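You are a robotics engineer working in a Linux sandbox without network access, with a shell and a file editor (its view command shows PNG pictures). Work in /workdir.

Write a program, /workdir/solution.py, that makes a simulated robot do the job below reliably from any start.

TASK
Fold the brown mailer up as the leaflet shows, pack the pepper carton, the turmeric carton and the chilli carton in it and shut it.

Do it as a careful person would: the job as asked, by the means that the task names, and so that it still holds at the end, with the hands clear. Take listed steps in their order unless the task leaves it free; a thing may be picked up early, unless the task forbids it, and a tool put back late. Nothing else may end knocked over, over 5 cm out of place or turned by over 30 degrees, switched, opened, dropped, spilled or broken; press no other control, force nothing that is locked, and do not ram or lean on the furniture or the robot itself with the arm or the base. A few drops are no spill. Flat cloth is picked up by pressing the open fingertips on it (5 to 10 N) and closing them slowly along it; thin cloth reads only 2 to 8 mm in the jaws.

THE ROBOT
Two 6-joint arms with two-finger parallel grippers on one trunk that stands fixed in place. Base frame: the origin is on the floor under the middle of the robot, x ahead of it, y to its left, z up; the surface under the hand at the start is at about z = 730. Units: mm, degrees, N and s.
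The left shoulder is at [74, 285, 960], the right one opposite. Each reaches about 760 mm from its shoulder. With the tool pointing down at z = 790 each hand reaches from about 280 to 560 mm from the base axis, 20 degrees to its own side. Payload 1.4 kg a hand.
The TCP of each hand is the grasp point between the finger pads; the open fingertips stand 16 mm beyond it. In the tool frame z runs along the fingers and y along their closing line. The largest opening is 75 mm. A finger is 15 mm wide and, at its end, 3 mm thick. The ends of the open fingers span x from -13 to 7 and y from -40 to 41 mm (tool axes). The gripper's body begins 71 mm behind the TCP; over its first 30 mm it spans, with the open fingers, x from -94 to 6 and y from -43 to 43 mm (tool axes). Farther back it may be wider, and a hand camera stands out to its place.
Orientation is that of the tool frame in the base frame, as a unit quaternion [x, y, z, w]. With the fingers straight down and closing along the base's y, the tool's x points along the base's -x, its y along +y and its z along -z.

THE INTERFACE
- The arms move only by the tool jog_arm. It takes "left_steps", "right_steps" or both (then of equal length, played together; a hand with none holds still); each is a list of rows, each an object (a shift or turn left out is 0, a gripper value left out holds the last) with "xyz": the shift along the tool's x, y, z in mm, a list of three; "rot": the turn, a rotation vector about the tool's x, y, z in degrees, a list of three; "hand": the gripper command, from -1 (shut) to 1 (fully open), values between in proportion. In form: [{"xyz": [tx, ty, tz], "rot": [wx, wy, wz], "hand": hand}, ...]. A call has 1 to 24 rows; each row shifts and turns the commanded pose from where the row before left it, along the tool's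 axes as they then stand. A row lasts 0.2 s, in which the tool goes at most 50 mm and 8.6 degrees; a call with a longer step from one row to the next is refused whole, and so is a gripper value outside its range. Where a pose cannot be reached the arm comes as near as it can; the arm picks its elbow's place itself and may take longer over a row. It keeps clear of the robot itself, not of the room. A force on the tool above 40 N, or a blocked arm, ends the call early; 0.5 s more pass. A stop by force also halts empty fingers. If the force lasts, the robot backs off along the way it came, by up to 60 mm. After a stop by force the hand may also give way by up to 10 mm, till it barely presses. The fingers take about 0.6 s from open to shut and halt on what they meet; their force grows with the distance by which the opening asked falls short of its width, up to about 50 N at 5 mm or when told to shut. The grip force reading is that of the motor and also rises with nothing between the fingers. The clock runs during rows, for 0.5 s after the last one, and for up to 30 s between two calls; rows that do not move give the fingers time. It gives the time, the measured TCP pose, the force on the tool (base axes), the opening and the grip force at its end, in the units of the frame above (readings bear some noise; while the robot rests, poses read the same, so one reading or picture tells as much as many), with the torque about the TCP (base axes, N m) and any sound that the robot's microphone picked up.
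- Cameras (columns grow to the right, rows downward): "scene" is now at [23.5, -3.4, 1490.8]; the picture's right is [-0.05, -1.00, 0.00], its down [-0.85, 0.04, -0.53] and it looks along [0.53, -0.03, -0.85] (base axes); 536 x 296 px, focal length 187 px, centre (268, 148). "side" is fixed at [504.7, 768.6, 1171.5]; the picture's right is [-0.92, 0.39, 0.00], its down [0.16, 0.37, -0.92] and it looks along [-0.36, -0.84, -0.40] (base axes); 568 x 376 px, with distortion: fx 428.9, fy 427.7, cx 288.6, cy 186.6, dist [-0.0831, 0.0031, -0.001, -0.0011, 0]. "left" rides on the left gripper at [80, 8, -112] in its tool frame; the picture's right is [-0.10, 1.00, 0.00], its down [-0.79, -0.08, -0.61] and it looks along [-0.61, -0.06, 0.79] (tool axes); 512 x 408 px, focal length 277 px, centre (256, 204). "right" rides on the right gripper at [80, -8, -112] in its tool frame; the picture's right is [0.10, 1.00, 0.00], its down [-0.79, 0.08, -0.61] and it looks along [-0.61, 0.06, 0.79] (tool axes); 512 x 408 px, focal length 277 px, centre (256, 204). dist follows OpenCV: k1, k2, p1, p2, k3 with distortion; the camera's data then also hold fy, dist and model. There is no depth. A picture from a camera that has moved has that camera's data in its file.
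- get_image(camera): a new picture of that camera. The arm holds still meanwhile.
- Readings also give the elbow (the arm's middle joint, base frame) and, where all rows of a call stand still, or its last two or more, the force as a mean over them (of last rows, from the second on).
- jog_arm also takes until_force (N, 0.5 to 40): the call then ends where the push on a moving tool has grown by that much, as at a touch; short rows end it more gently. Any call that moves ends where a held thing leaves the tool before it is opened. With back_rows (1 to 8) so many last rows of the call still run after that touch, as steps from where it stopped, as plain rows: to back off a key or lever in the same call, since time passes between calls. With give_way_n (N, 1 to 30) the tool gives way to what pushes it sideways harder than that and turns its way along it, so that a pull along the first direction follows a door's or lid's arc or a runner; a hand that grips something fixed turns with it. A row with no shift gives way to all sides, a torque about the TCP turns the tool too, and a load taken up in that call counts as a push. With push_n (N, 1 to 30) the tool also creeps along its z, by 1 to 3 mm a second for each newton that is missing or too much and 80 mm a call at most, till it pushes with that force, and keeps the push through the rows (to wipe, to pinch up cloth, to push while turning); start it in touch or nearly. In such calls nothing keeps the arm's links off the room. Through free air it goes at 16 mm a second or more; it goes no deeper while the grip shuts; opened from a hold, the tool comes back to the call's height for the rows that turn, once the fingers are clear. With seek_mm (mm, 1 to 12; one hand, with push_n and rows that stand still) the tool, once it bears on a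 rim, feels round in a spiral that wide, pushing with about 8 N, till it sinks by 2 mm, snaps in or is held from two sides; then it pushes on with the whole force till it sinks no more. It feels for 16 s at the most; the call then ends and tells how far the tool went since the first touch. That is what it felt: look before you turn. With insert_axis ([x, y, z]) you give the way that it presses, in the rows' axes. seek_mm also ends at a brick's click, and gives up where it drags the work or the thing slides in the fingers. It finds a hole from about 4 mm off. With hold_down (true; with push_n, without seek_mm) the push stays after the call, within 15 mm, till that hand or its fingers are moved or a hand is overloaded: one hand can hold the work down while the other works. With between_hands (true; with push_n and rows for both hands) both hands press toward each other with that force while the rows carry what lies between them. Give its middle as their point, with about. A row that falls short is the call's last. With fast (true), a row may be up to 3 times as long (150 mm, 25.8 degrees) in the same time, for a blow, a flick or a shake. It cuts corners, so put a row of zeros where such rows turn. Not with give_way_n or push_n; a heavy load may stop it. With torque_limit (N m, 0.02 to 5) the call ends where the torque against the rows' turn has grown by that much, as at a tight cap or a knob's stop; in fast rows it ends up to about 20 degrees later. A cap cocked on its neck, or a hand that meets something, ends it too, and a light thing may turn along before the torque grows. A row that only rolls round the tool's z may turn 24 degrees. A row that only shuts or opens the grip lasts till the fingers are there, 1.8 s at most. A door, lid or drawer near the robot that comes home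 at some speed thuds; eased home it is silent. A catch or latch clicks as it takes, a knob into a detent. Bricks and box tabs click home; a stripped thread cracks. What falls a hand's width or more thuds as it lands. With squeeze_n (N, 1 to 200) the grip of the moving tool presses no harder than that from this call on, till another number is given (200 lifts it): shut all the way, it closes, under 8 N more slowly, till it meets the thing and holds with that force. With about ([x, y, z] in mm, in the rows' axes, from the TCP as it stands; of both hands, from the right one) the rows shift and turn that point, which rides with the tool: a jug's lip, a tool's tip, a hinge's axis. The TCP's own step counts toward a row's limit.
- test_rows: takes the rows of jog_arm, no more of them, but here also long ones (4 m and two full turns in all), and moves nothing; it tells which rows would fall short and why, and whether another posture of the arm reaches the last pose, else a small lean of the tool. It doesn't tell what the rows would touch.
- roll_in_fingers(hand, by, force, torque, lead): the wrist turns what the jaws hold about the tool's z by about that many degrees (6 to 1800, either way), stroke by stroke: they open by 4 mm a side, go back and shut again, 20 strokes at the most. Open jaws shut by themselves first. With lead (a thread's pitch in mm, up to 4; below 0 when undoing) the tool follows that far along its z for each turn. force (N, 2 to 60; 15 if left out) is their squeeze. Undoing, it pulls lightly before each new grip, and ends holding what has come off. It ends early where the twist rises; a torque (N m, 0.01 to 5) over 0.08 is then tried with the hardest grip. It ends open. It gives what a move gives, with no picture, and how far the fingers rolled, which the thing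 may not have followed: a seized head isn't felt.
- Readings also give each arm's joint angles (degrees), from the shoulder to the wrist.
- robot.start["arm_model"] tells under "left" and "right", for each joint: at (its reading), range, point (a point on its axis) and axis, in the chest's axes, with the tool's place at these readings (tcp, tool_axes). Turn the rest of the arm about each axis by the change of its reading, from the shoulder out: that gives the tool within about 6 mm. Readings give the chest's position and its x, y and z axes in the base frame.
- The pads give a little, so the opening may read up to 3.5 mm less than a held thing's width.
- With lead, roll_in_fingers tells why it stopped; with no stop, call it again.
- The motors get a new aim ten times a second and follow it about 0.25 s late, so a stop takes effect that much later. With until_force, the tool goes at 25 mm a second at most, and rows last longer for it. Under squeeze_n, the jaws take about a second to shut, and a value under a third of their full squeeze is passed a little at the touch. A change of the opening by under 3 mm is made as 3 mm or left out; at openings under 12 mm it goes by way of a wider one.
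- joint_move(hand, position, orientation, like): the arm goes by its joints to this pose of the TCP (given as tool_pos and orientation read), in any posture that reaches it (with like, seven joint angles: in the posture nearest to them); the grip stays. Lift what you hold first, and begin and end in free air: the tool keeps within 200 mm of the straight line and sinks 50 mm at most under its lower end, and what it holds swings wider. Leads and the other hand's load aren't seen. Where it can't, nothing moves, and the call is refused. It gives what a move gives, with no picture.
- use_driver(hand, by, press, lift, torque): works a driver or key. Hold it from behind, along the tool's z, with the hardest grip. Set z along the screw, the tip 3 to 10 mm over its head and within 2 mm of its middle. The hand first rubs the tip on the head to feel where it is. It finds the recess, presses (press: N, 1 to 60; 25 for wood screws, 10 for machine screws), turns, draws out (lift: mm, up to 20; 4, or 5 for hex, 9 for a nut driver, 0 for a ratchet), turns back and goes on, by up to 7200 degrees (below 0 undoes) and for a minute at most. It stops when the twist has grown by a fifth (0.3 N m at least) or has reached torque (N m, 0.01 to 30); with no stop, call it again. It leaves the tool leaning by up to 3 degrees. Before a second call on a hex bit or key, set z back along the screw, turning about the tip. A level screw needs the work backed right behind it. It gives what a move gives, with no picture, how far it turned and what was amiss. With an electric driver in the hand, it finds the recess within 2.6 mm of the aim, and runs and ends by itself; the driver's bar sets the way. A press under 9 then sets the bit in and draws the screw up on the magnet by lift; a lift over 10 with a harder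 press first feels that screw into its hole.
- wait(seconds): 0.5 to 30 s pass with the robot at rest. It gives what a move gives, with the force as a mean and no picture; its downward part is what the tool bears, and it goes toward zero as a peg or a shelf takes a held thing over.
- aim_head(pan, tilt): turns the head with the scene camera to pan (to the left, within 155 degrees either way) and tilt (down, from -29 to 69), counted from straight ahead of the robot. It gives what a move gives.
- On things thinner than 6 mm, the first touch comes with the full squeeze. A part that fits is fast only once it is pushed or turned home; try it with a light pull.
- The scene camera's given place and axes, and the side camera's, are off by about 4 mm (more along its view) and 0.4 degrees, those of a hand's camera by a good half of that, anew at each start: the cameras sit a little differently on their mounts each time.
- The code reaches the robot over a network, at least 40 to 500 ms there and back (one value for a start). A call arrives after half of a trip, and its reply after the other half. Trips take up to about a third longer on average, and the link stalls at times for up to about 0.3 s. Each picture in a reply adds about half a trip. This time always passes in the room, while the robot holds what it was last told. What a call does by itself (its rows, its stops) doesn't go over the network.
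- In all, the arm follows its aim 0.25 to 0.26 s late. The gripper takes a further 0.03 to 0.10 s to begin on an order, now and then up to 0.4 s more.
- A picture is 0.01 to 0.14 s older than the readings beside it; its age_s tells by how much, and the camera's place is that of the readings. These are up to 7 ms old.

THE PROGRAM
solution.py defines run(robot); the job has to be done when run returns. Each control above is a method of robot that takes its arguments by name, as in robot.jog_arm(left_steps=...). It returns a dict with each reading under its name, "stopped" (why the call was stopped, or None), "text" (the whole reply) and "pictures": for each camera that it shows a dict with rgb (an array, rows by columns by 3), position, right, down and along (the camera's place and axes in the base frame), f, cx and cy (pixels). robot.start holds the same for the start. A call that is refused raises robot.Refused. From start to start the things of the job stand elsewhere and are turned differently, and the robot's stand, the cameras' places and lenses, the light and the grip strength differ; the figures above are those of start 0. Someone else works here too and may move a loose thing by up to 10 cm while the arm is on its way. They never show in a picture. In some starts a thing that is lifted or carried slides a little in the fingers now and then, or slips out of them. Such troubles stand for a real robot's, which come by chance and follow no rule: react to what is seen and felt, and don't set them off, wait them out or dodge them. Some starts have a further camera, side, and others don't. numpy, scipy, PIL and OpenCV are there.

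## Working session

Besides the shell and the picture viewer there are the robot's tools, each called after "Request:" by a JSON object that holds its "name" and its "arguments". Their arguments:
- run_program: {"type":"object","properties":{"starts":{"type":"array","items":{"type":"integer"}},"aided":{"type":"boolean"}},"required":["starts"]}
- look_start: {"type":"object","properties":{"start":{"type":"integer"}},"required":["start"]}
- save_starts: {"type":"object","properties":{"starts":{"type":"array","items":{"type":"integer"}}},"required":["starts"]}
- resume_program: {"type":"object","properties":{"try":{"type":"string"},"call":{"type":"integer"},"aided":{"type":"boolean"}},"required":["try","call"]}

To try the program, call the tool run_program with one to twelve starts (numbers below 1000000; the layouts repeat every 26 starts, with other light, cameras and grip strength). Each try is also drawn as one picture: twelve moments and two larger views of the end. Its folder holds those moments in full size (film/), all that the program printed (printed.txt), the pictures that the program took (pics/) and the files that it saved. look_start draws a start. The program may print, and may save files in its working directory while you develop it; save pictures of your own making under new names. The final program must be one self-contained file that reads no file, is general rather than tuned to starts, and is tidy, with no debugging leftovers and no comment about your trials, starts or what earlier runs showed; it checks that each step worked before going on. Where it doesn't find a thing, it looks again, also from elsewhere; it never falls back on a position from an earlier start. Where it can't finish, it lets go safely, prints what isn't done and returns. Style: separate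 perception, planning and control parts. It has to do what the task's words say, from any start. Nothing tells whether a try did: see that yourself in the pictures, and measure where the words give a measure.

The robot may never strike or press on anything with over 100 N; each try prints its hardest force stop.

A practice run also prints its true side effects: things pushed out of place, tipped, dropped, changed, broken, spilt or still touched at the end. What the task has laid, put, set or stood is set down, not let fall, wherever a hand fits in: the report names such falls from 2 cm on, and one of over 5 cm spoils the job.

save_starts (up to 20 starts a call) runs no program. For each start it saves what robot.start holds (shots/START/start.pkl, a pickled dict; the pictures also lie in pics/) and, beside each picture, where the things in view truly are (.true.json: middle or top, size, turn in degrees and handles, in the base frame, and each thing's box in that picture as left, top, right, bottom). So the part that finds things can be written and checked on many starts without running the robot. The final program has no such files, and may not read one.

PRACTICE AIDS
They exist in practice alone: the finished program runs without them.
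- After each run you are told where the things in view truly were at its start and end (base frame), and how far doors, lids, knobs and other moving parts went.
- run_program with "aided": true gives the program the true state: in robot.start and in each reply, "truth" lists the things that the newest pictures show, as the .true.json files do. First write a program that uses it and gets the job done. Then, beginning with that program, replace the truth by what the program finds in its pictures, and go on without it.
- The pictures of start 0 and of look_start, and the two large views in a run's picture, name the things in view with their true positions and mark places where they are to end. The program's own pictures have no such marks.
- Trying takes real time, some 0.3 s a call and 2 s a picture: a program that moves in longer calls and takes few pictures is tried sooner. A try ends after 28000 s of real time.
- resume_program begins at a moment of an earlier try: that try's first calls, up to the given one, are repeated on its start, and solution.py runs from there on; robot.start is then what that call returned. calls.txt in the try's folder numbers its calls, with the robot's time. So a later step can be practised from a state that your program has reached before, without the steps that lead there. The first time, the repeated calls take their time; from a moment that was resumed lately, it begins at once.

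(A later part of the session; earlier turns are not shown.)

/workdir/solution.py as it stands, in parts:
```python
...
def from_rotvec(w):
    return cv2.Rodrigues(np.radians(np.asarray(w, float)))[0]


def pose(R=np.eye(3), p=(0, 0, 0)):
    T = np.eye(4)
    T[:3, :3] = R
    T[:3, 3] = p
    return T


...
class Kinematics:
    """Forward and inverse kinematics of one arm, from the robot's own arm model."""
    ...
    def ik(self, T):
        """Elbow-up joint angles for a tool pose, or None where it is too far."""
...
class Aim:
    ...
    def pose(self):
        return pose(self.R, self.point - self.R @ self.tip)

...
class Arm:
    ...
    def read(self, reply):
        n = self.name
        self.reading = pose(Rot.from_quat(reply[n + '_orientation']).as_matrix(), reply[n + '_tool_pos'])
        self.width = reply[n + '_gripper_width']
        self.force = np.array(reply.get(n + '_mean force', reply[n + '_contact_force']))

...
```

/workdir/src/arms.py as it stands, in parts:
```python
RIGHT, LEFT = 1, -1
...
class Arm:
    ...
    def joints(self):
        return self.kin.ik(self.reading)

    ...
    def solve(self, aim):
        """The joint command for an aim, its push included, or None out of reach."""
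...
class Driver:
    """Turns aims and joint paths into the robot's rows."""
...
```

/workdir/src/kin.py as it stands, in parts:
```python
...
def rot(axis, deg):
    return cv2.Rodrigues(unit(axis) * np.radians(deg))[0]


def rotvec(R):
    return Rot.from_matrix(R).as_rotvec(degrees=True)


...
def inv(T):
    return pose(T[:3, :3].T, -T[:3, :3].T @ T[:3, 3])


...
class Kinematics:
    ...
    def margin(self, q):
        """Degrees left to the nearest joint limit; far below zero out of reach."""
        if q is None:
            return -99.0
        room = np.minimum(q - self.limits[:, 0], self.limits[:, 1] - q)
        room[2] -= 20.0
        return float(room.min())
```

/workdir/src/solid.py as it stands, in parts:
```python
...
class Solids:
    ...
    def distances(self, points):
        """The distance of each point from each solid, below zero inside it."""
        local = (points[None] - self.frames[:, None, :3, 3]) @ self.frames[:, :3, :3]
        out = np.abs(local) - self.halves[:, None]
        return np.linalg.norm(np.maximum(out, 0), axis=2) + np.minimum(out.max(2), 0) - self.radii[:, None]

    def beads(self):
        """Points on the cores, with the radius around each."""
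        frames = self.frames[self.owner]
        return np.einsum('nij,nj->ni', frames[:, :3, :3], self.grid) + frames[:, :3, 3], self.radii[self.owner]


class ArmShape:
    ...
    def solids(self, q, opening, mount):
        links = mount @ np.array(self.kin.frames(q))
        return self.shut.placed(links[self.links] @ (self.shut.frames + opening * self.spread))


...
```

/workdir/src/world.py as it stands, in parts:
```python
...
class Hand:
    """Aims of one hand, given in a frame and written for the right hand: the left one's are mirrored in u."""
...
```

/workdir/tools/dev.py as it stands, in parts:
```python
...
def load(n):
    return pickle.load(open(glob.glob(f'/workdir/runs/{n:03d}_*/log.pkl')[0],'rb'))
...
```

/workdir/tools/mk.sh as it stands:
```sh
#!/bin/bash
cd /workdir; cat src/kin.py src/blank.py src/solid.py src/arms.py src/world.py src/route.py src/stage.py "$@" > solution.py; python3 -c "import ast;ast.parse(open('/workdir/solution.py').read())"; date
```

```bash
cd /workdir && python3 - <<'E'
import sys; sys.path.insert(0,'tools')
from dev import *
L=load(15)['log']
for c in L[-6:]:
    r=c['reply']
    print(c['call'],{k:v for k,v in r.items() if not k.startswith('left') and k not in('truth','pictures')})
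E
cat runs/015_start1/calls.txt | cut -c1-250
```

```text
jog_arm {'stopped': None, 'time': 18.9, 'right_tool_pos': [418.4, -5.2, 750.7], 'right_orientation': [-0.383, 0.873, 0.298, -0.049], 'right_contact_force': [5.3, -1.7, 23.8], 'right_moment': [-0.02, 0.19, 0.05], 'right_gripper_width': 0.0, 'right_grasp_force': 39.6, 'right_joint angles': [29.0, 70.9, 0.0, 51.3, 60.7, 54.9, -19.2], 'right_elbow': [296.0, -169.0, 1047.0], "right joints allow a turn about the tool's z of": [140.0, -90.0], 'chest position': [-0.1, 0.1, 959.9], 'chest axes': [[1.0, 0.0, 0.0002], [0.0, 1.0, 0.0001], [-0.0002, -0.0001, 1.0]], 'head pan, tilt': [5.2, 60.6]}
jog_arm {'stopped': None, 'time': 20.7, 'right_tool_pos': [418.1, -5.1, 750.5], 'right_orientation': [-0.383, 0.873, 0.3, -0.05], 'right_contact_force': [5.0, -1.7, 22.7], 'right_moment': [-0.02, 0.19, 0.04], 'right_gripper_width': 0.0, 'right_grasp_force': 40.2, 'right_joint angles': [29.0, 70.8, 0.0, 51.4, 60.6, 54.7, -19.2], 'right_elbow': [296.0, -169.0, 1047.0], 'chest position': [-0.2, -0.0, 959.9], 'chest axes': [[1.0, 0.0, 0.0004], [0.0, 1.0, 0.0001], [-0.0004, -0.0001, 1.0]], 'head pan, tilt': [5.2, 60.6]}
jog_arm {'stopped': None, 'time': 23.4, 'right_tool_pos': [418.1, -5.0, 750.6], 'right_orientation': [-0.382, 0.873, 0.3, -0.05], 'right_contact_force': [5.6, -2.9, 22.9], 'right_moment': [-0.06, 0.2, 0.04], 'right_gripper_width': 0.0, 'right_grasp_force': 40.2, 'right_joint angles': [29.0, 70.8, 0.0, 51.4, 60.6, 54.7, -19.2], 'right_elbow': [296.0, -169.0, 1047.0], 'chest position': [-0.2, -0.0, 959.9], 'chest axes': [[1.0, 0.0, 0.0003], [0.0, 1.0, 0.0001], [-0.0003, -0.0001, 1.0]], 'head pan, tilt': [5.2, 60.6]}
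jog_arm {'stopped': None, 'time': 25.0, 'right_tool_pos': [418.1, -4.9, 750.7], 'right_orientation': [-0.382, 0.873, 0.3, -0.05], 'right_contact_force': [4.7, -2.6, 22.8], 'right_moment': [-0.04, 0.19, 0.07], 'right_gripper_width': 0.0, 'right_grasp_force': 39.9, 'right_joint angles': [29.0, 70.8, 0.0, 51.4, 60.6, 54.6, -19.2], 'right_elbow': [296.0, -169.0, 1047.0], 'chest position': [-0.1, 0.1, 959.9], 'chest axes': [[1.0, 0.0, 0.0002], [0.0, 1.0, 0.0], [-0.0002, 0.0, 1.0]], 'head pan, tilt': [5.2, 60.6]}
jog_arm {'stopped': None, 'time': 26.2, 'right_tool_pos': [418.1, -4.9, 750.7], 'right_orientation': [-0.382, 0.872, 0.301, -0.05], 'right_contact_force': [5.2, -2.1, 23.6], 'right_moment': [-0.04, 0.2, -0.02], 'right_gripper_width': 0.0, 'right_grasp_force': 40.3, 'right_joint angles': [29.0, 70.8, 0.0, 51.4, 60.6, 54.6, -19.2], 'right_elbow': [296.0, -169.0, 1047.0], 'chest position': [-0.1, 0.1, 959.9], 'chest axes': [[1.0, 0.0, 0.0002], [0.0, 1.0, 0.0], [-0.0002, 0.0, 1.0]], 'head pan, tilt': [5.2, 60.6]}
get_image {'stopped': None, 'taken': ''}
1 2.7 s jog_arm
2 6.2 s jog_arm
3 9.4 s jog_arm
4 10.9 s jog_arm
5 14.7 s jog_arm
6 17.1 s jog_arm
7 18.9 s jog_arm
8 20.7 s jog_arm
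9 23.4 s jog_arm
10 25.0 s jog_arm
11 26.2 s jog_arm
12 26.6 s get_image
```

```bash
cd /workdir && cat > /tmp/t.py <<'E'
import sys; sys.path.insert(0,'/workdir/tools')
from dev import *
G={}; exec(open('/workdir/solution.py').read(),G)
st=pickle.load(open('/workdir/shots/1/start.pkl','rb')); k=Kinematics(st['arm_model']['left'],np.array(st['chest position']))
cp=pickle.load(open('/workdir/runs/014_start1/cp_front.pkl','rb'))
for n,first in ((14,4),(15,0)):
    T=cp['arms'][-1][0].copy()
    for c in load(n)['log'][first:]:
        rows=c['args'].get('left_steps') or []
        for x in rows:
            T=T@pose(from_rotvec(x['rot']),x['xyz'])
        r=c['reply']
        if rows: 
            qm=np.array(r['left_joint angles'])[[0,1,3,4,5,6]]
            print(n,len(rows),T[:3,3].round(1),r['left_tool_pos'],(k.ik(T)-qm).round(1),r['left_contact_force'])
E
python3 /tmp/t.py
```

```text
14 10 [264.8  45.1 775.7] [265.4, 45.6, 776.2] [ 0.   0.2 -0.3  0.3 -0.2 -0.2] [-1.0, -0.4, 0.7]
14 5 [264.8  44.7 747.8] [265.0, 45.5, 756.6] [-0.   1.2  0.5 -1.9 -0.3 -0.3] [0.5, -1.2, 23.5]
14 7 [290.3  46.3 756.7] [278.7, 47.5, 758.6] [-0.3  0.1 -0.2 -1.8  1.7 -1.2] [-5.5, 1.7, 0.1]
14 4 [294.1  46.7 776.2] [281.0, 47.9, 774.9] [-0.5 -0.3 -0.3 -1.3  1.8 -1.3] [-3.0, -1.0, -3.6]
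14 2 [294.7  46.9 787.5] [291.5, 46.6, 786.2] [-0.1 -0.2 -0.1 -0.   0.6 -0.4] [1.1, -0.4, -1.3]
15 8 [264.8  45.1 775.7] [265.3, 45.3, 775.2] [-0.1 -0.4  0.3 -0.2 -0.4 -0.2] [1.1, -1.3, -1.2]
15 5 [264.8  44.7 747.8] [264.7, 44.8, 756.6] [-0.1  1.1  0.7 -2.1 -0.4 -0.3] [-0.6, -0.4, 22.1]
15 9 [298.2  40.1 757.9] [278.1, 46.5, 758.8] [-0.1 -0.  -0.2 -3.8  3.  -1.1] [-0.3, -2.8, 1.6]
15 4 [305.2  40.2 778.1] [300.5, 41.0, 777.2] [-0.1 -0.3  0.2 -1.   0.6 -0.3] [0.9, -0.5, -0.6]
15 2 [310.5  40.8 787. ] [308.7, 39.9, 785.6] [-0.1 -0.3  0.1 -0.1  0.5 -0.2] [0.5, -1.7, -2.2]
```

```bash
cd /workdir && cat > /tmp/probe.py <<'E'


import pickle
def run(robot):
    L = pickle.loads(bytes.fromhex(ROWS))
    r = robot.test_rows(left_steps=L['rows'])
    print(r['text']); print({k: v for k, v in r.items() if k != 'text'})
    robot.start.setdefault('arm_model', L['model'])
    d = Driver(robot); A = d.arms
    T0 = L['T']
    M = pose(rot(Z, -87), [384, 14, 741])
    rng = np.random.default_rng(0)
    right = A[RIGHT].solids(A[RIGHT].joints(), 0)
    out = []
    for k in range(36):
        while True:
            lean = rng.uniform([-10, -30], [40, 30]); cam = rng.uniform(-140, 50); v = rng.uniform(-60, 90); z = rng.uniform(5, 90); w = 0
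            hand = Hand(M, LEFT, lean, cam)
            aims = [hand(u, v, z) for u in np.arange(150, -60, -3.0)]
            qs = [A[LEFT].solve(a) for a in aims]
            if min(A[LEFT].kin.margin(q) for q in qs) < 3: continue
            gaps = []
            for q in qs:
                p, rad = A[LEFT].solids(q, 0).beads(); D = right.distances(p) - rad; gaps.append(D.min())
            gaps = np.array(gaps)
            if gaps[0] > 50 and gaps.min() < -8: break
        i = int(np.argmax(gaps < 48)); aims, gaps = aims[i:i + 22], gaps[i:i + 22]
        T, rows = T0, []
        for a in [hand(170, v, 140)] + aims:
            D = inv(T) @ a.pose(); T = a.pose()
            rows.append({'xyz': D[:3, 3].tolist(), 'rot': rotvec(D[:3, :3]).tolist()})
        r = robot.test_rows(left_steps=rows)
        out.append((lean, cam, v, z, gaps, r['text'], [a.pose() for a in aims]))
        if k < 3: print(r['text'], gaps.round())
    pickle.dump((out, robot.start), open('probe.pkl', 'wb'))
E
cat > /tmp/t.py <<'E'
import sys; sys.path.insert(0,'/workdir/tools')
from dev import *
st=pickle.load(open('/workdir/shots/1/start.pkl','rb'))
cp=pickle.load(open('/workdir/runs/014_start1/cp_front.pkl','rb'))
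T=cp['arms'][-1][0].copy(); L=load(15)['log']
for c in L[:4]:
    for x in c['args'].get('left_steps') or []: T=T@pose(from_rotvec(x['rot']),x['xyz'])
print("\nROWS=",repr(pickle.dumps(dict(rows=L[4]['args']['left_steps'],T=T,model=st['arm_model'])).hex()))
E
python3 /tmp/t.py > /tmp/rows.py; tools/mk.sh /tmp/rows.py /tmp/probe.py
```

```text
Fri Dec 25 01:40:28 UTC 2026
```

Request:
{"name": "resume_program", "arguments": {"try": "015_start1", "call": 8, "aided": false}}

```text
start 1: the program ran to its end; ended at 36 s after 37 calls; force stops 0; side effects: parcel board is still touched; parcel is still touched; picture: runs/016_start1/film.png
truly, at the start (base frame, mm): brown mailer middle [401.0, 5.0, 741.0], turned -45.0 degrees; pepper carton middle [256.0, 248.0, 748.0], turned -132.0 degrees; brown mailer inside top [404.0, 8.0, 742.0], turned -45.0 degrees; turmeric carton middle [552.0, -187.0, 748.0], turned -11.0 degrees; chilli carton middle [677.0, -146.0, 748.0], turned -64.0 degrees; brown mailer front wall middle [350.0, -46.0, 741.0], turned to 0.0 degrees (shut 90.0, open 0.0); brown mailer right front ear middle [424.0, -117.0, 741.0], turned to -0.0 degrees (shut 90.0, open 0.0); brown mailer left inner wall middle [282.0, 124.0, 741.0], turned to -0.0 degrees (shut 90.0, open 0.0); brown mailer left wall top middle [302.0, 104.0, 741.0], turned to -0.0 degrees (shut 90.0, open 0.0); brown mailer left outer wall middle [322.0, 84.0, 741.0], turned to 0.0 degrees (shut 90.0, open 0.0); brown mailer left back ear middle [378.0, 128.0, 741.0], turned to 0.0 degrees (shut 90.0, open 0.0); brown mailer left front ear middle [278.0, 28.0, 741.0], turned to -0.0 degrees (shut 90.0, open 0.0); brown mailer left lid wing middle [434.0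, 175.0, 741.0], turned to 0.0 degrees (shut 90.0, open 0.0); brown mailer right outer wall middle [480.0, -74.0, 741.0], turned to 0.0 degrees (shut 90.0, open 0.0); brown mailer right wall top middle [500.0, -94.0, 741.0], turned to -0.0 degrees (shut 90.0, open 0.0); brown mailer back wall middle [452.0, 56.0, 741.0], turned to -0.0 degrees (shut 90.0, open 0.0)
truly, at the end (base frame, mm): brown mailer middle [384.0, 14.0, 741.0], turned -87.0 degrees; pepper carton middle [256.0, 248.0, 748.0], turned -132.0 degrees; brown mailer inside top [388.0, 15.0, 742.0], turned -87.0 degrees; turmeric carton middle [552.0, -187.0, 748.0], turned -11.0 degrees; chilli carton middle [677.0, -146.0, 748.0], turned -64.0 degrees; brown mailer back wall middle [456.0, 18.0, 741.0], turned to 0.0 degrees (shut 90.0, open 0.0); brown mailer front wall middle [312.0, 10.0, 741.0], turned to 0.1 degrees (shut 90.0, open 0.0); brown mailer left front ear middle [308.0, 113.0, 741.0], turned to 0.1 degrees (shut 90.0, open 0.0); sample parcel work board middle [449.0, 53.0, 735.0], turned -45.0 degrees; brown mailer right back ear middle [460.0, -85.0, 741.0], turned to 0.1 degrees (shut 90.0, open 0.0); brown mailer right outer wall middle [390.0, -97.0, 741.0], turned to 0.0 degrees (shut 90.0, open 0.0); brown mailer lid middle [526.0, 22.0, 741.0], turned to -0.0 degrees (shut 90.0, open 0.0); brown mailer right wall top middle [392.0, -126.0, 741.0], turned to 0.3 degrees (shut 90.0, open 0.0); brown mailer right lid wing middle [533.0, -74.0, 741.0], turned to 0.0 degrees (shut 90.0, open 0.0); brown mailer left outer wall middle [377.0, 126.0, 741.0], turned to 0.0 degrees (shut 90.0, open 0.0); brown mailer right front ear middle [319.0, -93.0, 741.0], turned to 0.1 degrees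 (shut 90.0, open 0.0)
truly, parts that move: brown mailer front wall turns from 90 (shut) to 0 (open) degrees: 0 at the start, 0 to 0.1 on the way, 0.1 at the end; brown mailer right front ear turns from 90 (shut) to 0 (open) degrees: -0 at the start, -0 to 0.1 on the way, 0.1 at the end; brown mailer left inner wall turns from 90 (shut) to 0 (open) degrees: -0 at the start, -0 to -0 on the way, -0 at the end; brown mailer left wall top turns from 90 (shut) to 0 (open) degrees: -0 at the start, -0 to 0.3 on the way, 0.3 at the end; brown mailer left outer wall turns from 90 (shut) to 0 (open) degrees: 0 at the start, 0 to 0 on the way, 0 at the end; brown mailer left back ear turns from 90 (shut) to 0 (open) degrees: 0 at the start, 0 to 0.1 on the way, 0.1 at the end; brown mailer left front ear turns from 90 (shut) to 0 (open) degrees: -0 at the start, -0 to 0.1 on the way, 0.1 at the end; brown mailer left lid wing turns from 90 (shut) to 0 (open) degrees: 0 at the start, 0 to 0 on the way, 0 at the end
every row is in reach
{'stopped': None, 'every row is in reach': '', 'pictures': {}}
every row is in reach [47. 45. 43. 41. 39. 36. 34. 32. 30. 27. 25. 23. 21. 18. 16. 14. 12.  9.
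  7.  5.  3.  0.]
every row is in reach [47. 45. 44. 42. 40. 38. 37. 35. 34. 32. 30. 27. 24. 21. 19. 16. 13. 10.
  8.  5.  3.  0.]
every row is in reach [48. 45. 43. 40. 37. 34. 32. 29. 26. 24. 21. 19. 17. 14. 11.  8.  6.  3.
 -0. -2. -4. -6.]
```

```bash
cd /workdir && python3 - <<'E'
import pickle,numpy as np
out,st=pickle.load(open('runs/016_start1/probe.pkl','rb'))
for lean,cam,v,z,gaps,text,_ in out:
    if 'every row' not in text: print(lean.round(),round(cam),round(v),round(z),gaps.round(),text)
print(len(out),[round(o[4].min()) for o in out])
E
```

```text
[18.  6.] 21 -38 40 [47. 44. 42. 39. 36. 33. 31. 28. 25. 22. 20. 17. 14. 12.  9.  6.  4.  1.
 -1. -4. -6. -9.] left hand would fall short: row 22, 23 (row 22: the arm would meet the other arm; short by 5.0 mm and 0.0 degrees; no clear posture reaches the last pose from here; it does with the tool turned by [7.0, -13.0, 4.0] degrees about the base axes)
[-10.  -8.] -125 38 28 [ 46.  44.  41.  39.  37.  35.  33.  31.  29.  27.  25.  23.  19.  16.
  13.  10.   6.   3.  -0.  -3.  -6. -10.] left hand would fall short: row 18, 19, 20, 21, 22, 23 (row 18: the arm would meet the other arm; short by 5.0 mm and 0.0 degrees; no clear posture reaches the last pose from here; it does with the tool turned by [-12.0, -9.0, -3.0] degrees about the base axes)
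[-2. -6.] 33 24 54 [48. 45. 43. 41. 39. 38. 36. 34. 32. 30. 27. 25. 22. 19. 16. 13. 11.  8.
  5.  3.  0. -3.] left hand would fall short: row 23 (row 23: the arm would meet the other arm; short by 3.0 mm and 0.0 degrees; no clear posture reaches the last pose from here; it does with the tool turned by [4.0, -14.0, 0.0] degrees about the base axes)
[-0.  2.] -41 -47 88 [48. 46. 44. 42. 40. 39. 36. 33. 30. 27. 24. 21. 18. 16. 13. 10.  7.  4.
  1. -1. -4. -7.] left hand would fall short: row 19, 20, 21, 22, 23 (row 19: the arm would meet the other arm; short by 4.0 mm and 0.0 degrees; no clear posture reaches the last pose from here; it does with the tool turned by [0.0, -15.0, 0.0] degrees about the base axes)
[  6. -19.] -12 -31 54 [47. 44. 41. 39. 36. 33. 31. 28. 25. 23. 20. 18. 15. 12. 10.  7.  5.  3.
  0. -2. -5. -7.] left hand would fall short: row 16, 17, 18, 19, 20, 21, 22, 23 (row 16: the arm would meet the other arm; short by 5.0 mm and 0.0 degrees; no clear posture reaches the last pose from here; it does with the tool turned by [-7.0, -13.0, -1.0] degrees about the base axes)
[ 19. -18.] 14 13 89 [47. 45. 43. 40. 38. 36. 34. 31. 29. 27. 25. 23. 20. 18. 16. 14. 12. 11.
 10. 10. 10.  8.] left hand would fall short: row 22, 23 (row 22: the arm would meet the other arm; short by 4.0 mm and 0.0 degrees; no clear posture reaches the last pose from here; it does with the tool turned by [-12.0, -9.0, -1.0] degrees about the base axes)
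[20.  9.] 34 -50 76 [ 47.  44.  41.  38.  35.  33.  30.  27.  24.  21.  19.  16.  13.  10.
   7.   5.   2.  -1.  -4.  -6.  -9. -12.] left hand would fall short: row 19, 20, 21, 22, 23 (row 19: the arm would meet the other arm; short by 5.0 mm and 0.0 degrees; no clear posture reaches the last pose from here; it does with the tool turned by [-14.0, -3.0, 3.0] degrees about the base axes)
[  9. -10.] 49 57 46 [47. 45. 42. 40. 38. 35. 33. 31. 29. 27. 24. 22. 20. 18. 16. 14. 11.  9.
  7.  6.  4.  2.] left hand would fall short: row 23 (row 23: the arm would meet the other arm; short by 3.0 mm and 0.0 degrees; no clear posture reaches the last pose from here; it does with the tool turned by [10.0, -10.0, 4.0] degrees about the base axes)
[15. 15.] 34 11 78 [48. 45. 42. 39. 36. 33. 30. 27. 24. 21. 18. 15. 12. 10.  7.  5.  2. -0.
 -3. -5. -7. -9.] left hand would fall short: row 18, 19, 20, 21, 22, 23 (row 18: the arm would meet the other arm; short by 4.0 mm and 0.0 degrees; no clear posture reaches the last pose from here; it does with the tool turned by [-7.0, -12.0, 5.0] degrees about the base axes)
[-1. -6.] 3 6 55 [46. 44. 42. 40. 38. 36. 34. 32. 31. 29. 26. 23. 20. 17. 15. 12.  9.  6.
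  3.  1. -2. -5.] left hand would fall short: row 22, 23 (row 22: the arm would meet the other arm; short by 4.0 mm and 0.0 degrees; no clear posture reaches the last pose from here; it does with the tool turned by [0.0, -15.0, 0.0] degrees about the base axes)
[18. -1.] 31 -47 64 [ 48.  45.  42.  39.  37.  34.  31.  28.  26.  23.  20.  17.  15.  12.
   9.   6.   4.   1.  -2.  -5.  -7. -10.] left hand would fall short: row 16, 17, 18, 19, 20, 21, 22, 23 (row 16: the arm would meet the other arm; short by 3.0 mm and 0.0 degrees; no clear posture reaches the last pose from here; it does with the tool turned by [-14.0, -4.0, 1.0] degrees about the base axes)
36 [0, 0, -6, 10, 25, -3, -1, 1, 3, 3, 8, -9, -10, 5, 6, -3, -7, 9, -7, -1, -3, -5, 8, -12, 2, -6, -9, 2, 14, 3, 2, -5, -5, -10, 9, 5]
```

```bash
cd /workdir; ls; ls src tools runs old 2>/dev/null; wc -l src/*.py tools/*
```

```text
old
pics
runs
shots
solution.py
src
start0
tools
v
old:
e1.py
e2.py
e3.py
e4.py
x_base.py
x_cal1.py
x_ops1.py

runs:
003_start0
004_start1
005_start1
006_start1
007_start1
008_start1
009_start1
010_start1
011_start1
012_start1
013_start1
014_start1
015_start1
016_start1

src:
arms.py
blank.py
kin.py
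route.py
solid.py
stage.py
world.py
x_dev.py
x_ops.py
x_run.py
x_steps.py

tools:
cal0.py
dev.py
flat0.py
geo.py
last.sh
lay.py
mk.sh
mock.py
stiff.py
up.py
x.sh
  159 src/arms.py
   42 src/blank.py
  121 src/kin.py
   91 src/route.py
   71 src/solid.py
   81 src/stage.py
   63 src/world.py
   99 src/x_dev.py
  100 src/x_ops.py
   37 src/x_run.py
    3 src/x_steps.py
   43 tools/cal0.py
   24 tools/dev.py
   61 tools/flat0.py
   83 tools/geo.py
    3 tools/last.sh
   13 tools/lay.py
    2 tools/mk.sh
   73 tools/mock.py
   17 tools/stiff.py
   15 tools/up.py
   13 tools/x.sh
 1214 total
```

```bash
cd /workdir; cat src/kin.py src/blank.py src/solid.py
```

```text
from copy import copy
from dataclasses import dataclass, field, replace

import cv2
import numpy as np
from scipy.spatial.transform import Rotation as Rot


def unit(v):
    v = np.asarray(v, float)
    return v / np.linalg.norm(v)


def rot(axis, deg):
    return cv2.Rodrigues(unit(axis) * np.radians(deg))[0]


def rotvec(R):
    return Rot.from_matrix(R).as_rotvec(degrees=True)


def from_rotvec(w):
    return cv2.Rodrigues(np.radians(np.asarray(w, float)))[0]


def pose(R=np.eye(3), p=(0, 0, 0)):
    T = np.eye(4)
    T[:3, :3] = R
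    T[:3, 3] = p
    return T


def inv(T):
    return pose(T[:3, :3].T, -T[:3, :3].T @ T[:3, 3])


def apply(T, pts):
    return np.asarray(pts, float) @ T[:3, :3].T + T[:3, 3]


def turn_about(point, axis, deg):
    R = rot(axis, deg)
    return pose(R, np.asarray(point, float) - R @ point)


def wrap(deg):
    return (deg + 180.0) % 360.0 - 180.0


X, Y, Z = np.eye(3)


class Kinematics:
    """Forward and inverse kinematics of one arm, from the robot's own arm model."""
    USED = [0, 1, 3, 4, 5, 6]

    def __init__(self, model, chest):
        pick = lambda key: np.array(model[key], float)[self.USED]
        self.at, self.limits = pick('at'), pick('range')
        self.points = pick('point') + chest
        self.axes = np.array([unit(a) for a in pick('axis')])
        U, _, Vt = np.linalg.svd(np.array(model['tool_axes']).T)
        self.home = pose(U @ Vt, np.array(model['tcp']) + chest)
        p, a = self.points, self.axes
        self.base = p[0]
        self.sign = np.sign(a[0][2])
        out = np.cross(a[1], Z)
        flat = lambda q: np.array([(q - self.base) @ out, q[2]])
        wrist = p[4] + a[4] * ((p[5] - p[4]) @ a[4])
        self.wrist = apply(inv(self.home), wrist)
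        self.shoulder = flat(p[1])
        links = np.diff([flat(p[1]), flat(p[2]), flat(p[3]), flat(wrist)], axis=0)
        self.lengths = np.linalg.norm(links, axis=1)
        self.zero = np.zeros(6)
        self.zero = self.at - self.ik(self.home)

    def frames(self, q):
        """The displacement of each link from the model's posture."""
        T, out = np.eye(4), []
        for point, axis, angle in zip(self.points, self.axes, np.asarray(q) - self.at):
            T = T @ turn_about(point, axis, angle)
            out.append(T)
        return out

    def fk(self, q):
        return self.frames(q)[-1] @ self.home

    def ik(self, T):
        """Elbow-up joint angles for a tool pose, or None where it is too far."""
        R = T[:3, :3]
        w = R @ self.wrist + T[:3, 3] - self.base
        heading = np.arctan2(w[1], w[0])
        out = np.array([np.cos(heading), np.sin(heading), 0.0])
        side = np.array([-out[1], out[0], 0.0])
        z = R[:, 2]
        pitch = np.arctan2(z @ out, z[2]) % (2 * np.pi)
        a, b, c = self.lengths
        d = np.array([w @ out - c * np.sin(pitch), w[2] + self.base[2] - c * np.cos(pitch)]) - self.shoulder
        n = np.hypot(*d)
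        if not abs(a - b) < n < a + b:
            return None
        upper = np.arctan2(d[0], d[1]) - np.arccos((a * a + n * n - b * b) / (2 * a * n))
        elbow = np.pi - np.arccos((a * a + b * b - n * n) / (2 * a * b))
        swing = np.arcsin(np.clip(z @ side, -1, 1))
        straight = out * np.cos(pitch) - Z * np.sin(pitch)
        roll = np.arctan2(np.cross(straight, R[:, 0]) @ z, straight @ R[:, 0])
        q = np.degrees([self.sign * heading, upper, elbow, pitch - upper - elbow, -self.sign * swing, self.sign * roll])
        return q + self.zero

    def torques(self, q, point, force):
        """Joint torques (N m) that push with this force at this point."""
        return np.array([(T[:3, :3] @ a) @ np.cross(point - apply(T, p), force) / 1000
                         for T, p, a in zip(self.frames(q), self.points, self.axes)])

    def margin(self, q):
        """Degrees left to the nearest joint limit; far below zero out of reach."""
        if q is None:
            return -99.0
        room = np.minimum(q - self.limits[:, 0], self.limits[:, 1] - q)
        room[2] -= 20.0
        return float(room.min())


def mirrored(points):
    return [(-u, v) for u, v in points]


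def symmetric(half):
    return half + mirrored(half[::-1])


def make_panels():
    """The blank, flat: name -> (parent, hinge point, hinge axis, outline). u points right, v to the lid."""
    notch = [(10.5, -98), (9.1, -92.8), (5.2, -88.9), (0.01, -87.5)]
    tuck = [(75, 188), (75, 216), (72.3, 226), (65, 233.3), (55, 236)]
    panels = {
        'base': (None, (0, 0), X, symmetric([(85.5, -46), (85.5, 46)])),
        'front': ('base', (0, -46), -X, symmetric([(83, -46), (83, -98)] + notch)),
        'back': ('base', (0, 46), X, symmetric([(83, 46), (83, 98)])),
        'lid': ('back', (0, 98), X, symmetric([(77, 98), (77, 188)])),
        'tuck': ('lid', (0, 188), X, symmetric(tuck))}
    ear = [(83, 48.5), (121, 48.5), (125, 52), (125, 80), (96, 96), (83, 96.5)]
    wing = [(77, 101), (85, 102.5), (95, 107), (105, 116), (114, 127), (121, 138), (121, 168), (77, 183)]
    inner = [(143, -43), (192.5, -40.5), (192.5, -9), (194.5, -8), (194.5, 8), (192.5, 9), (192.5, 40.5), (143, 43)]
    for side, s in (('R', 1), ('L', -1)):
        for name, parent, u, outline in (
                ('fear', 'front', 83, [(u, -v) for u, v in ear]), ('bear', 'back', 83, ear), ('wing', 'lid', 77, wing),
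                ('outer', 'base', 85.5, [(85.5, -47), (138, -47), (138, 47), (85.5, 47)]),
                ('top', 'outer' + side, 138, [(138, -43.5), (143, -43.5), (143, 43.5), (138, 43.5)]),
                ('inner', 'top' + side, 143, inner)):
            panels[name + side] = (parent, (s * u, 0), -s * Y, outline if s > 0 else mirrored(outline))
    return {n: (p, np.array([*h, 0.0]), a, np.array([[*q, 0.0] for q in o])) for n, (p, h, a, o) in panels.items()}


PANELS = make_panels()


def panel_frames(angles):
    """Where each panel's flat outline goes in the mailer's frame at these fold angles."""
    frames = {}
    for name, (parent, hinge, axis, _) in PANELS.items():
        frames[name] = np.eye(4) if parent is None else frames[parent] @ turn_about(hinge, axis, angles.get(name, 0.0))
    return frames


def block(x, y, z, radius=0.0):
    """A box with rounded edges: (frame, half sizes of its core, radius)."""
    lo, hi = np.sort(np.array([x, y, z], float), axis=1).T
    return pose(np.eye(3), (lo + hi) / 2), (hi - lo) / 2 - radius, radius


def capsule(a, b, radius):
    a, b = np.asarray(a, float), np.asarray(b, float)
    z = unit(b - a)
    x = unit(np.cross(z, [0.3, 0.5, 0.8]))
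    return pose(np.column_stack([x, np.cross(z, x), z]), (a + b) / 2), np.array([0, 0, np.linalg.norm(b - a) / 2]), radius


class Solids:
    """A set of rounded boxes."""

    def __init__(self, frames, halves, radii):
        self.frames, self.halves, self.radii = np.array(frames), np.array(halves), np.array(radii)
        grids = []
        for half, radius in zip(self.halves, self.radii):
            ticks = [np.linspace(-h, h, 1 + int(np.ceil(2 * h / max(25.0, radius)))) for h in half]
            grids.append(np.stack(np.meshgrid(*ticks), -1).reshape(-1, 3))
        self.owner = np.repeat(np.arange(len(grids)), [len(g) for g in grids])
        self.grid = np.concatenate(grids)

    def placed(self, frames):
        other = copy(self)
        other.frames = frames
        return other

    def distances(self, points):
        """The distance of each point from each solid, below zero inside it."""
        local = (points[None] - self.frames[:, None, :3, 3]) @ self.frames[:, :3, :3]
        out = np.abs(local) - self.halves[:, None]
        return np.linalg.norm(np.maximum(out, 0), axis=2) + np.minimum(out.max(2), 0) - self.radii[:, None]

    def beads(self):
        """Points on the cores, with the radius around each."""
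        frames = self.frames[self.owner]
        return np.einsum('nij,nj->ni', frames[:, :3, :3], self.grid) + frames[:, :3, 3], self.radii[self.owner]


class ArmShape:
    """The room that an arm takes up."""
    FINGER = [(16, 2, -9, 4), (2, -12, -16, 6), (-12, -24, -28, 11), (-24, -36, -44, 16), (-36, -51, -70, 23), (-51, -66, -80, 23)]

    def __init__(self, kin, side):
        self.kin = kin
        camera = np.array([80, -8 * side, -112])
        hand = [block((-94, 6), (-43, 43), (-101, -66), 4), capsule((-44, 0, -115), (-44, 0, -175), 30),
                block(*np.column_stack([camera - 13, camera + 13]), 5), capsule((-20, 0, -125), camera, 5)]
        p, a = kin.points, kin.axes
        wrist = apply(kin.home, kin.wrist)
        out = unit(p[4] - wrist)
        fingers = [block((back, 7), (0, s * thick), (z0, z1)) for z0, z1, back, thick in self.FINGER for s in (-1, 1)]
        parts = [(5, kin.home @ T, half, radius) for T, half, radius in fingers + hand] + [
            (3, *capsule(wrist + 45 * out, wrist + 70 * out, 30)), (3, *capsule(p[3], wrist + 55 * out, 22)),
            (2, *capsule(p[3] - 15 * a[3], p[3] + 15 * a[3], 32)), (2, *capsule(p[2], p[3], 33))]
        self.links = [part[0] for part in parts]
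        self.shut = Solids(*list(zip(*parts))[1:])
        self.spread = np.zeros_like(self.shut.frames)
        self.spread[:len(fingers), :3, 3] = np.outer([-0.5, 0.5] * len(self.FINGER), kin.home[:3, 1])

    def solids(self, q, opening, mount):
        links = mount @ np.array(self.kin.frames(q))
        return self.shut.placed(links[self.links] @ (self.shut.frames + opening * self.spread))


PLATFORM = Solids(*zip(block((-200, 162), (-430, 430), (793, 860))))
```

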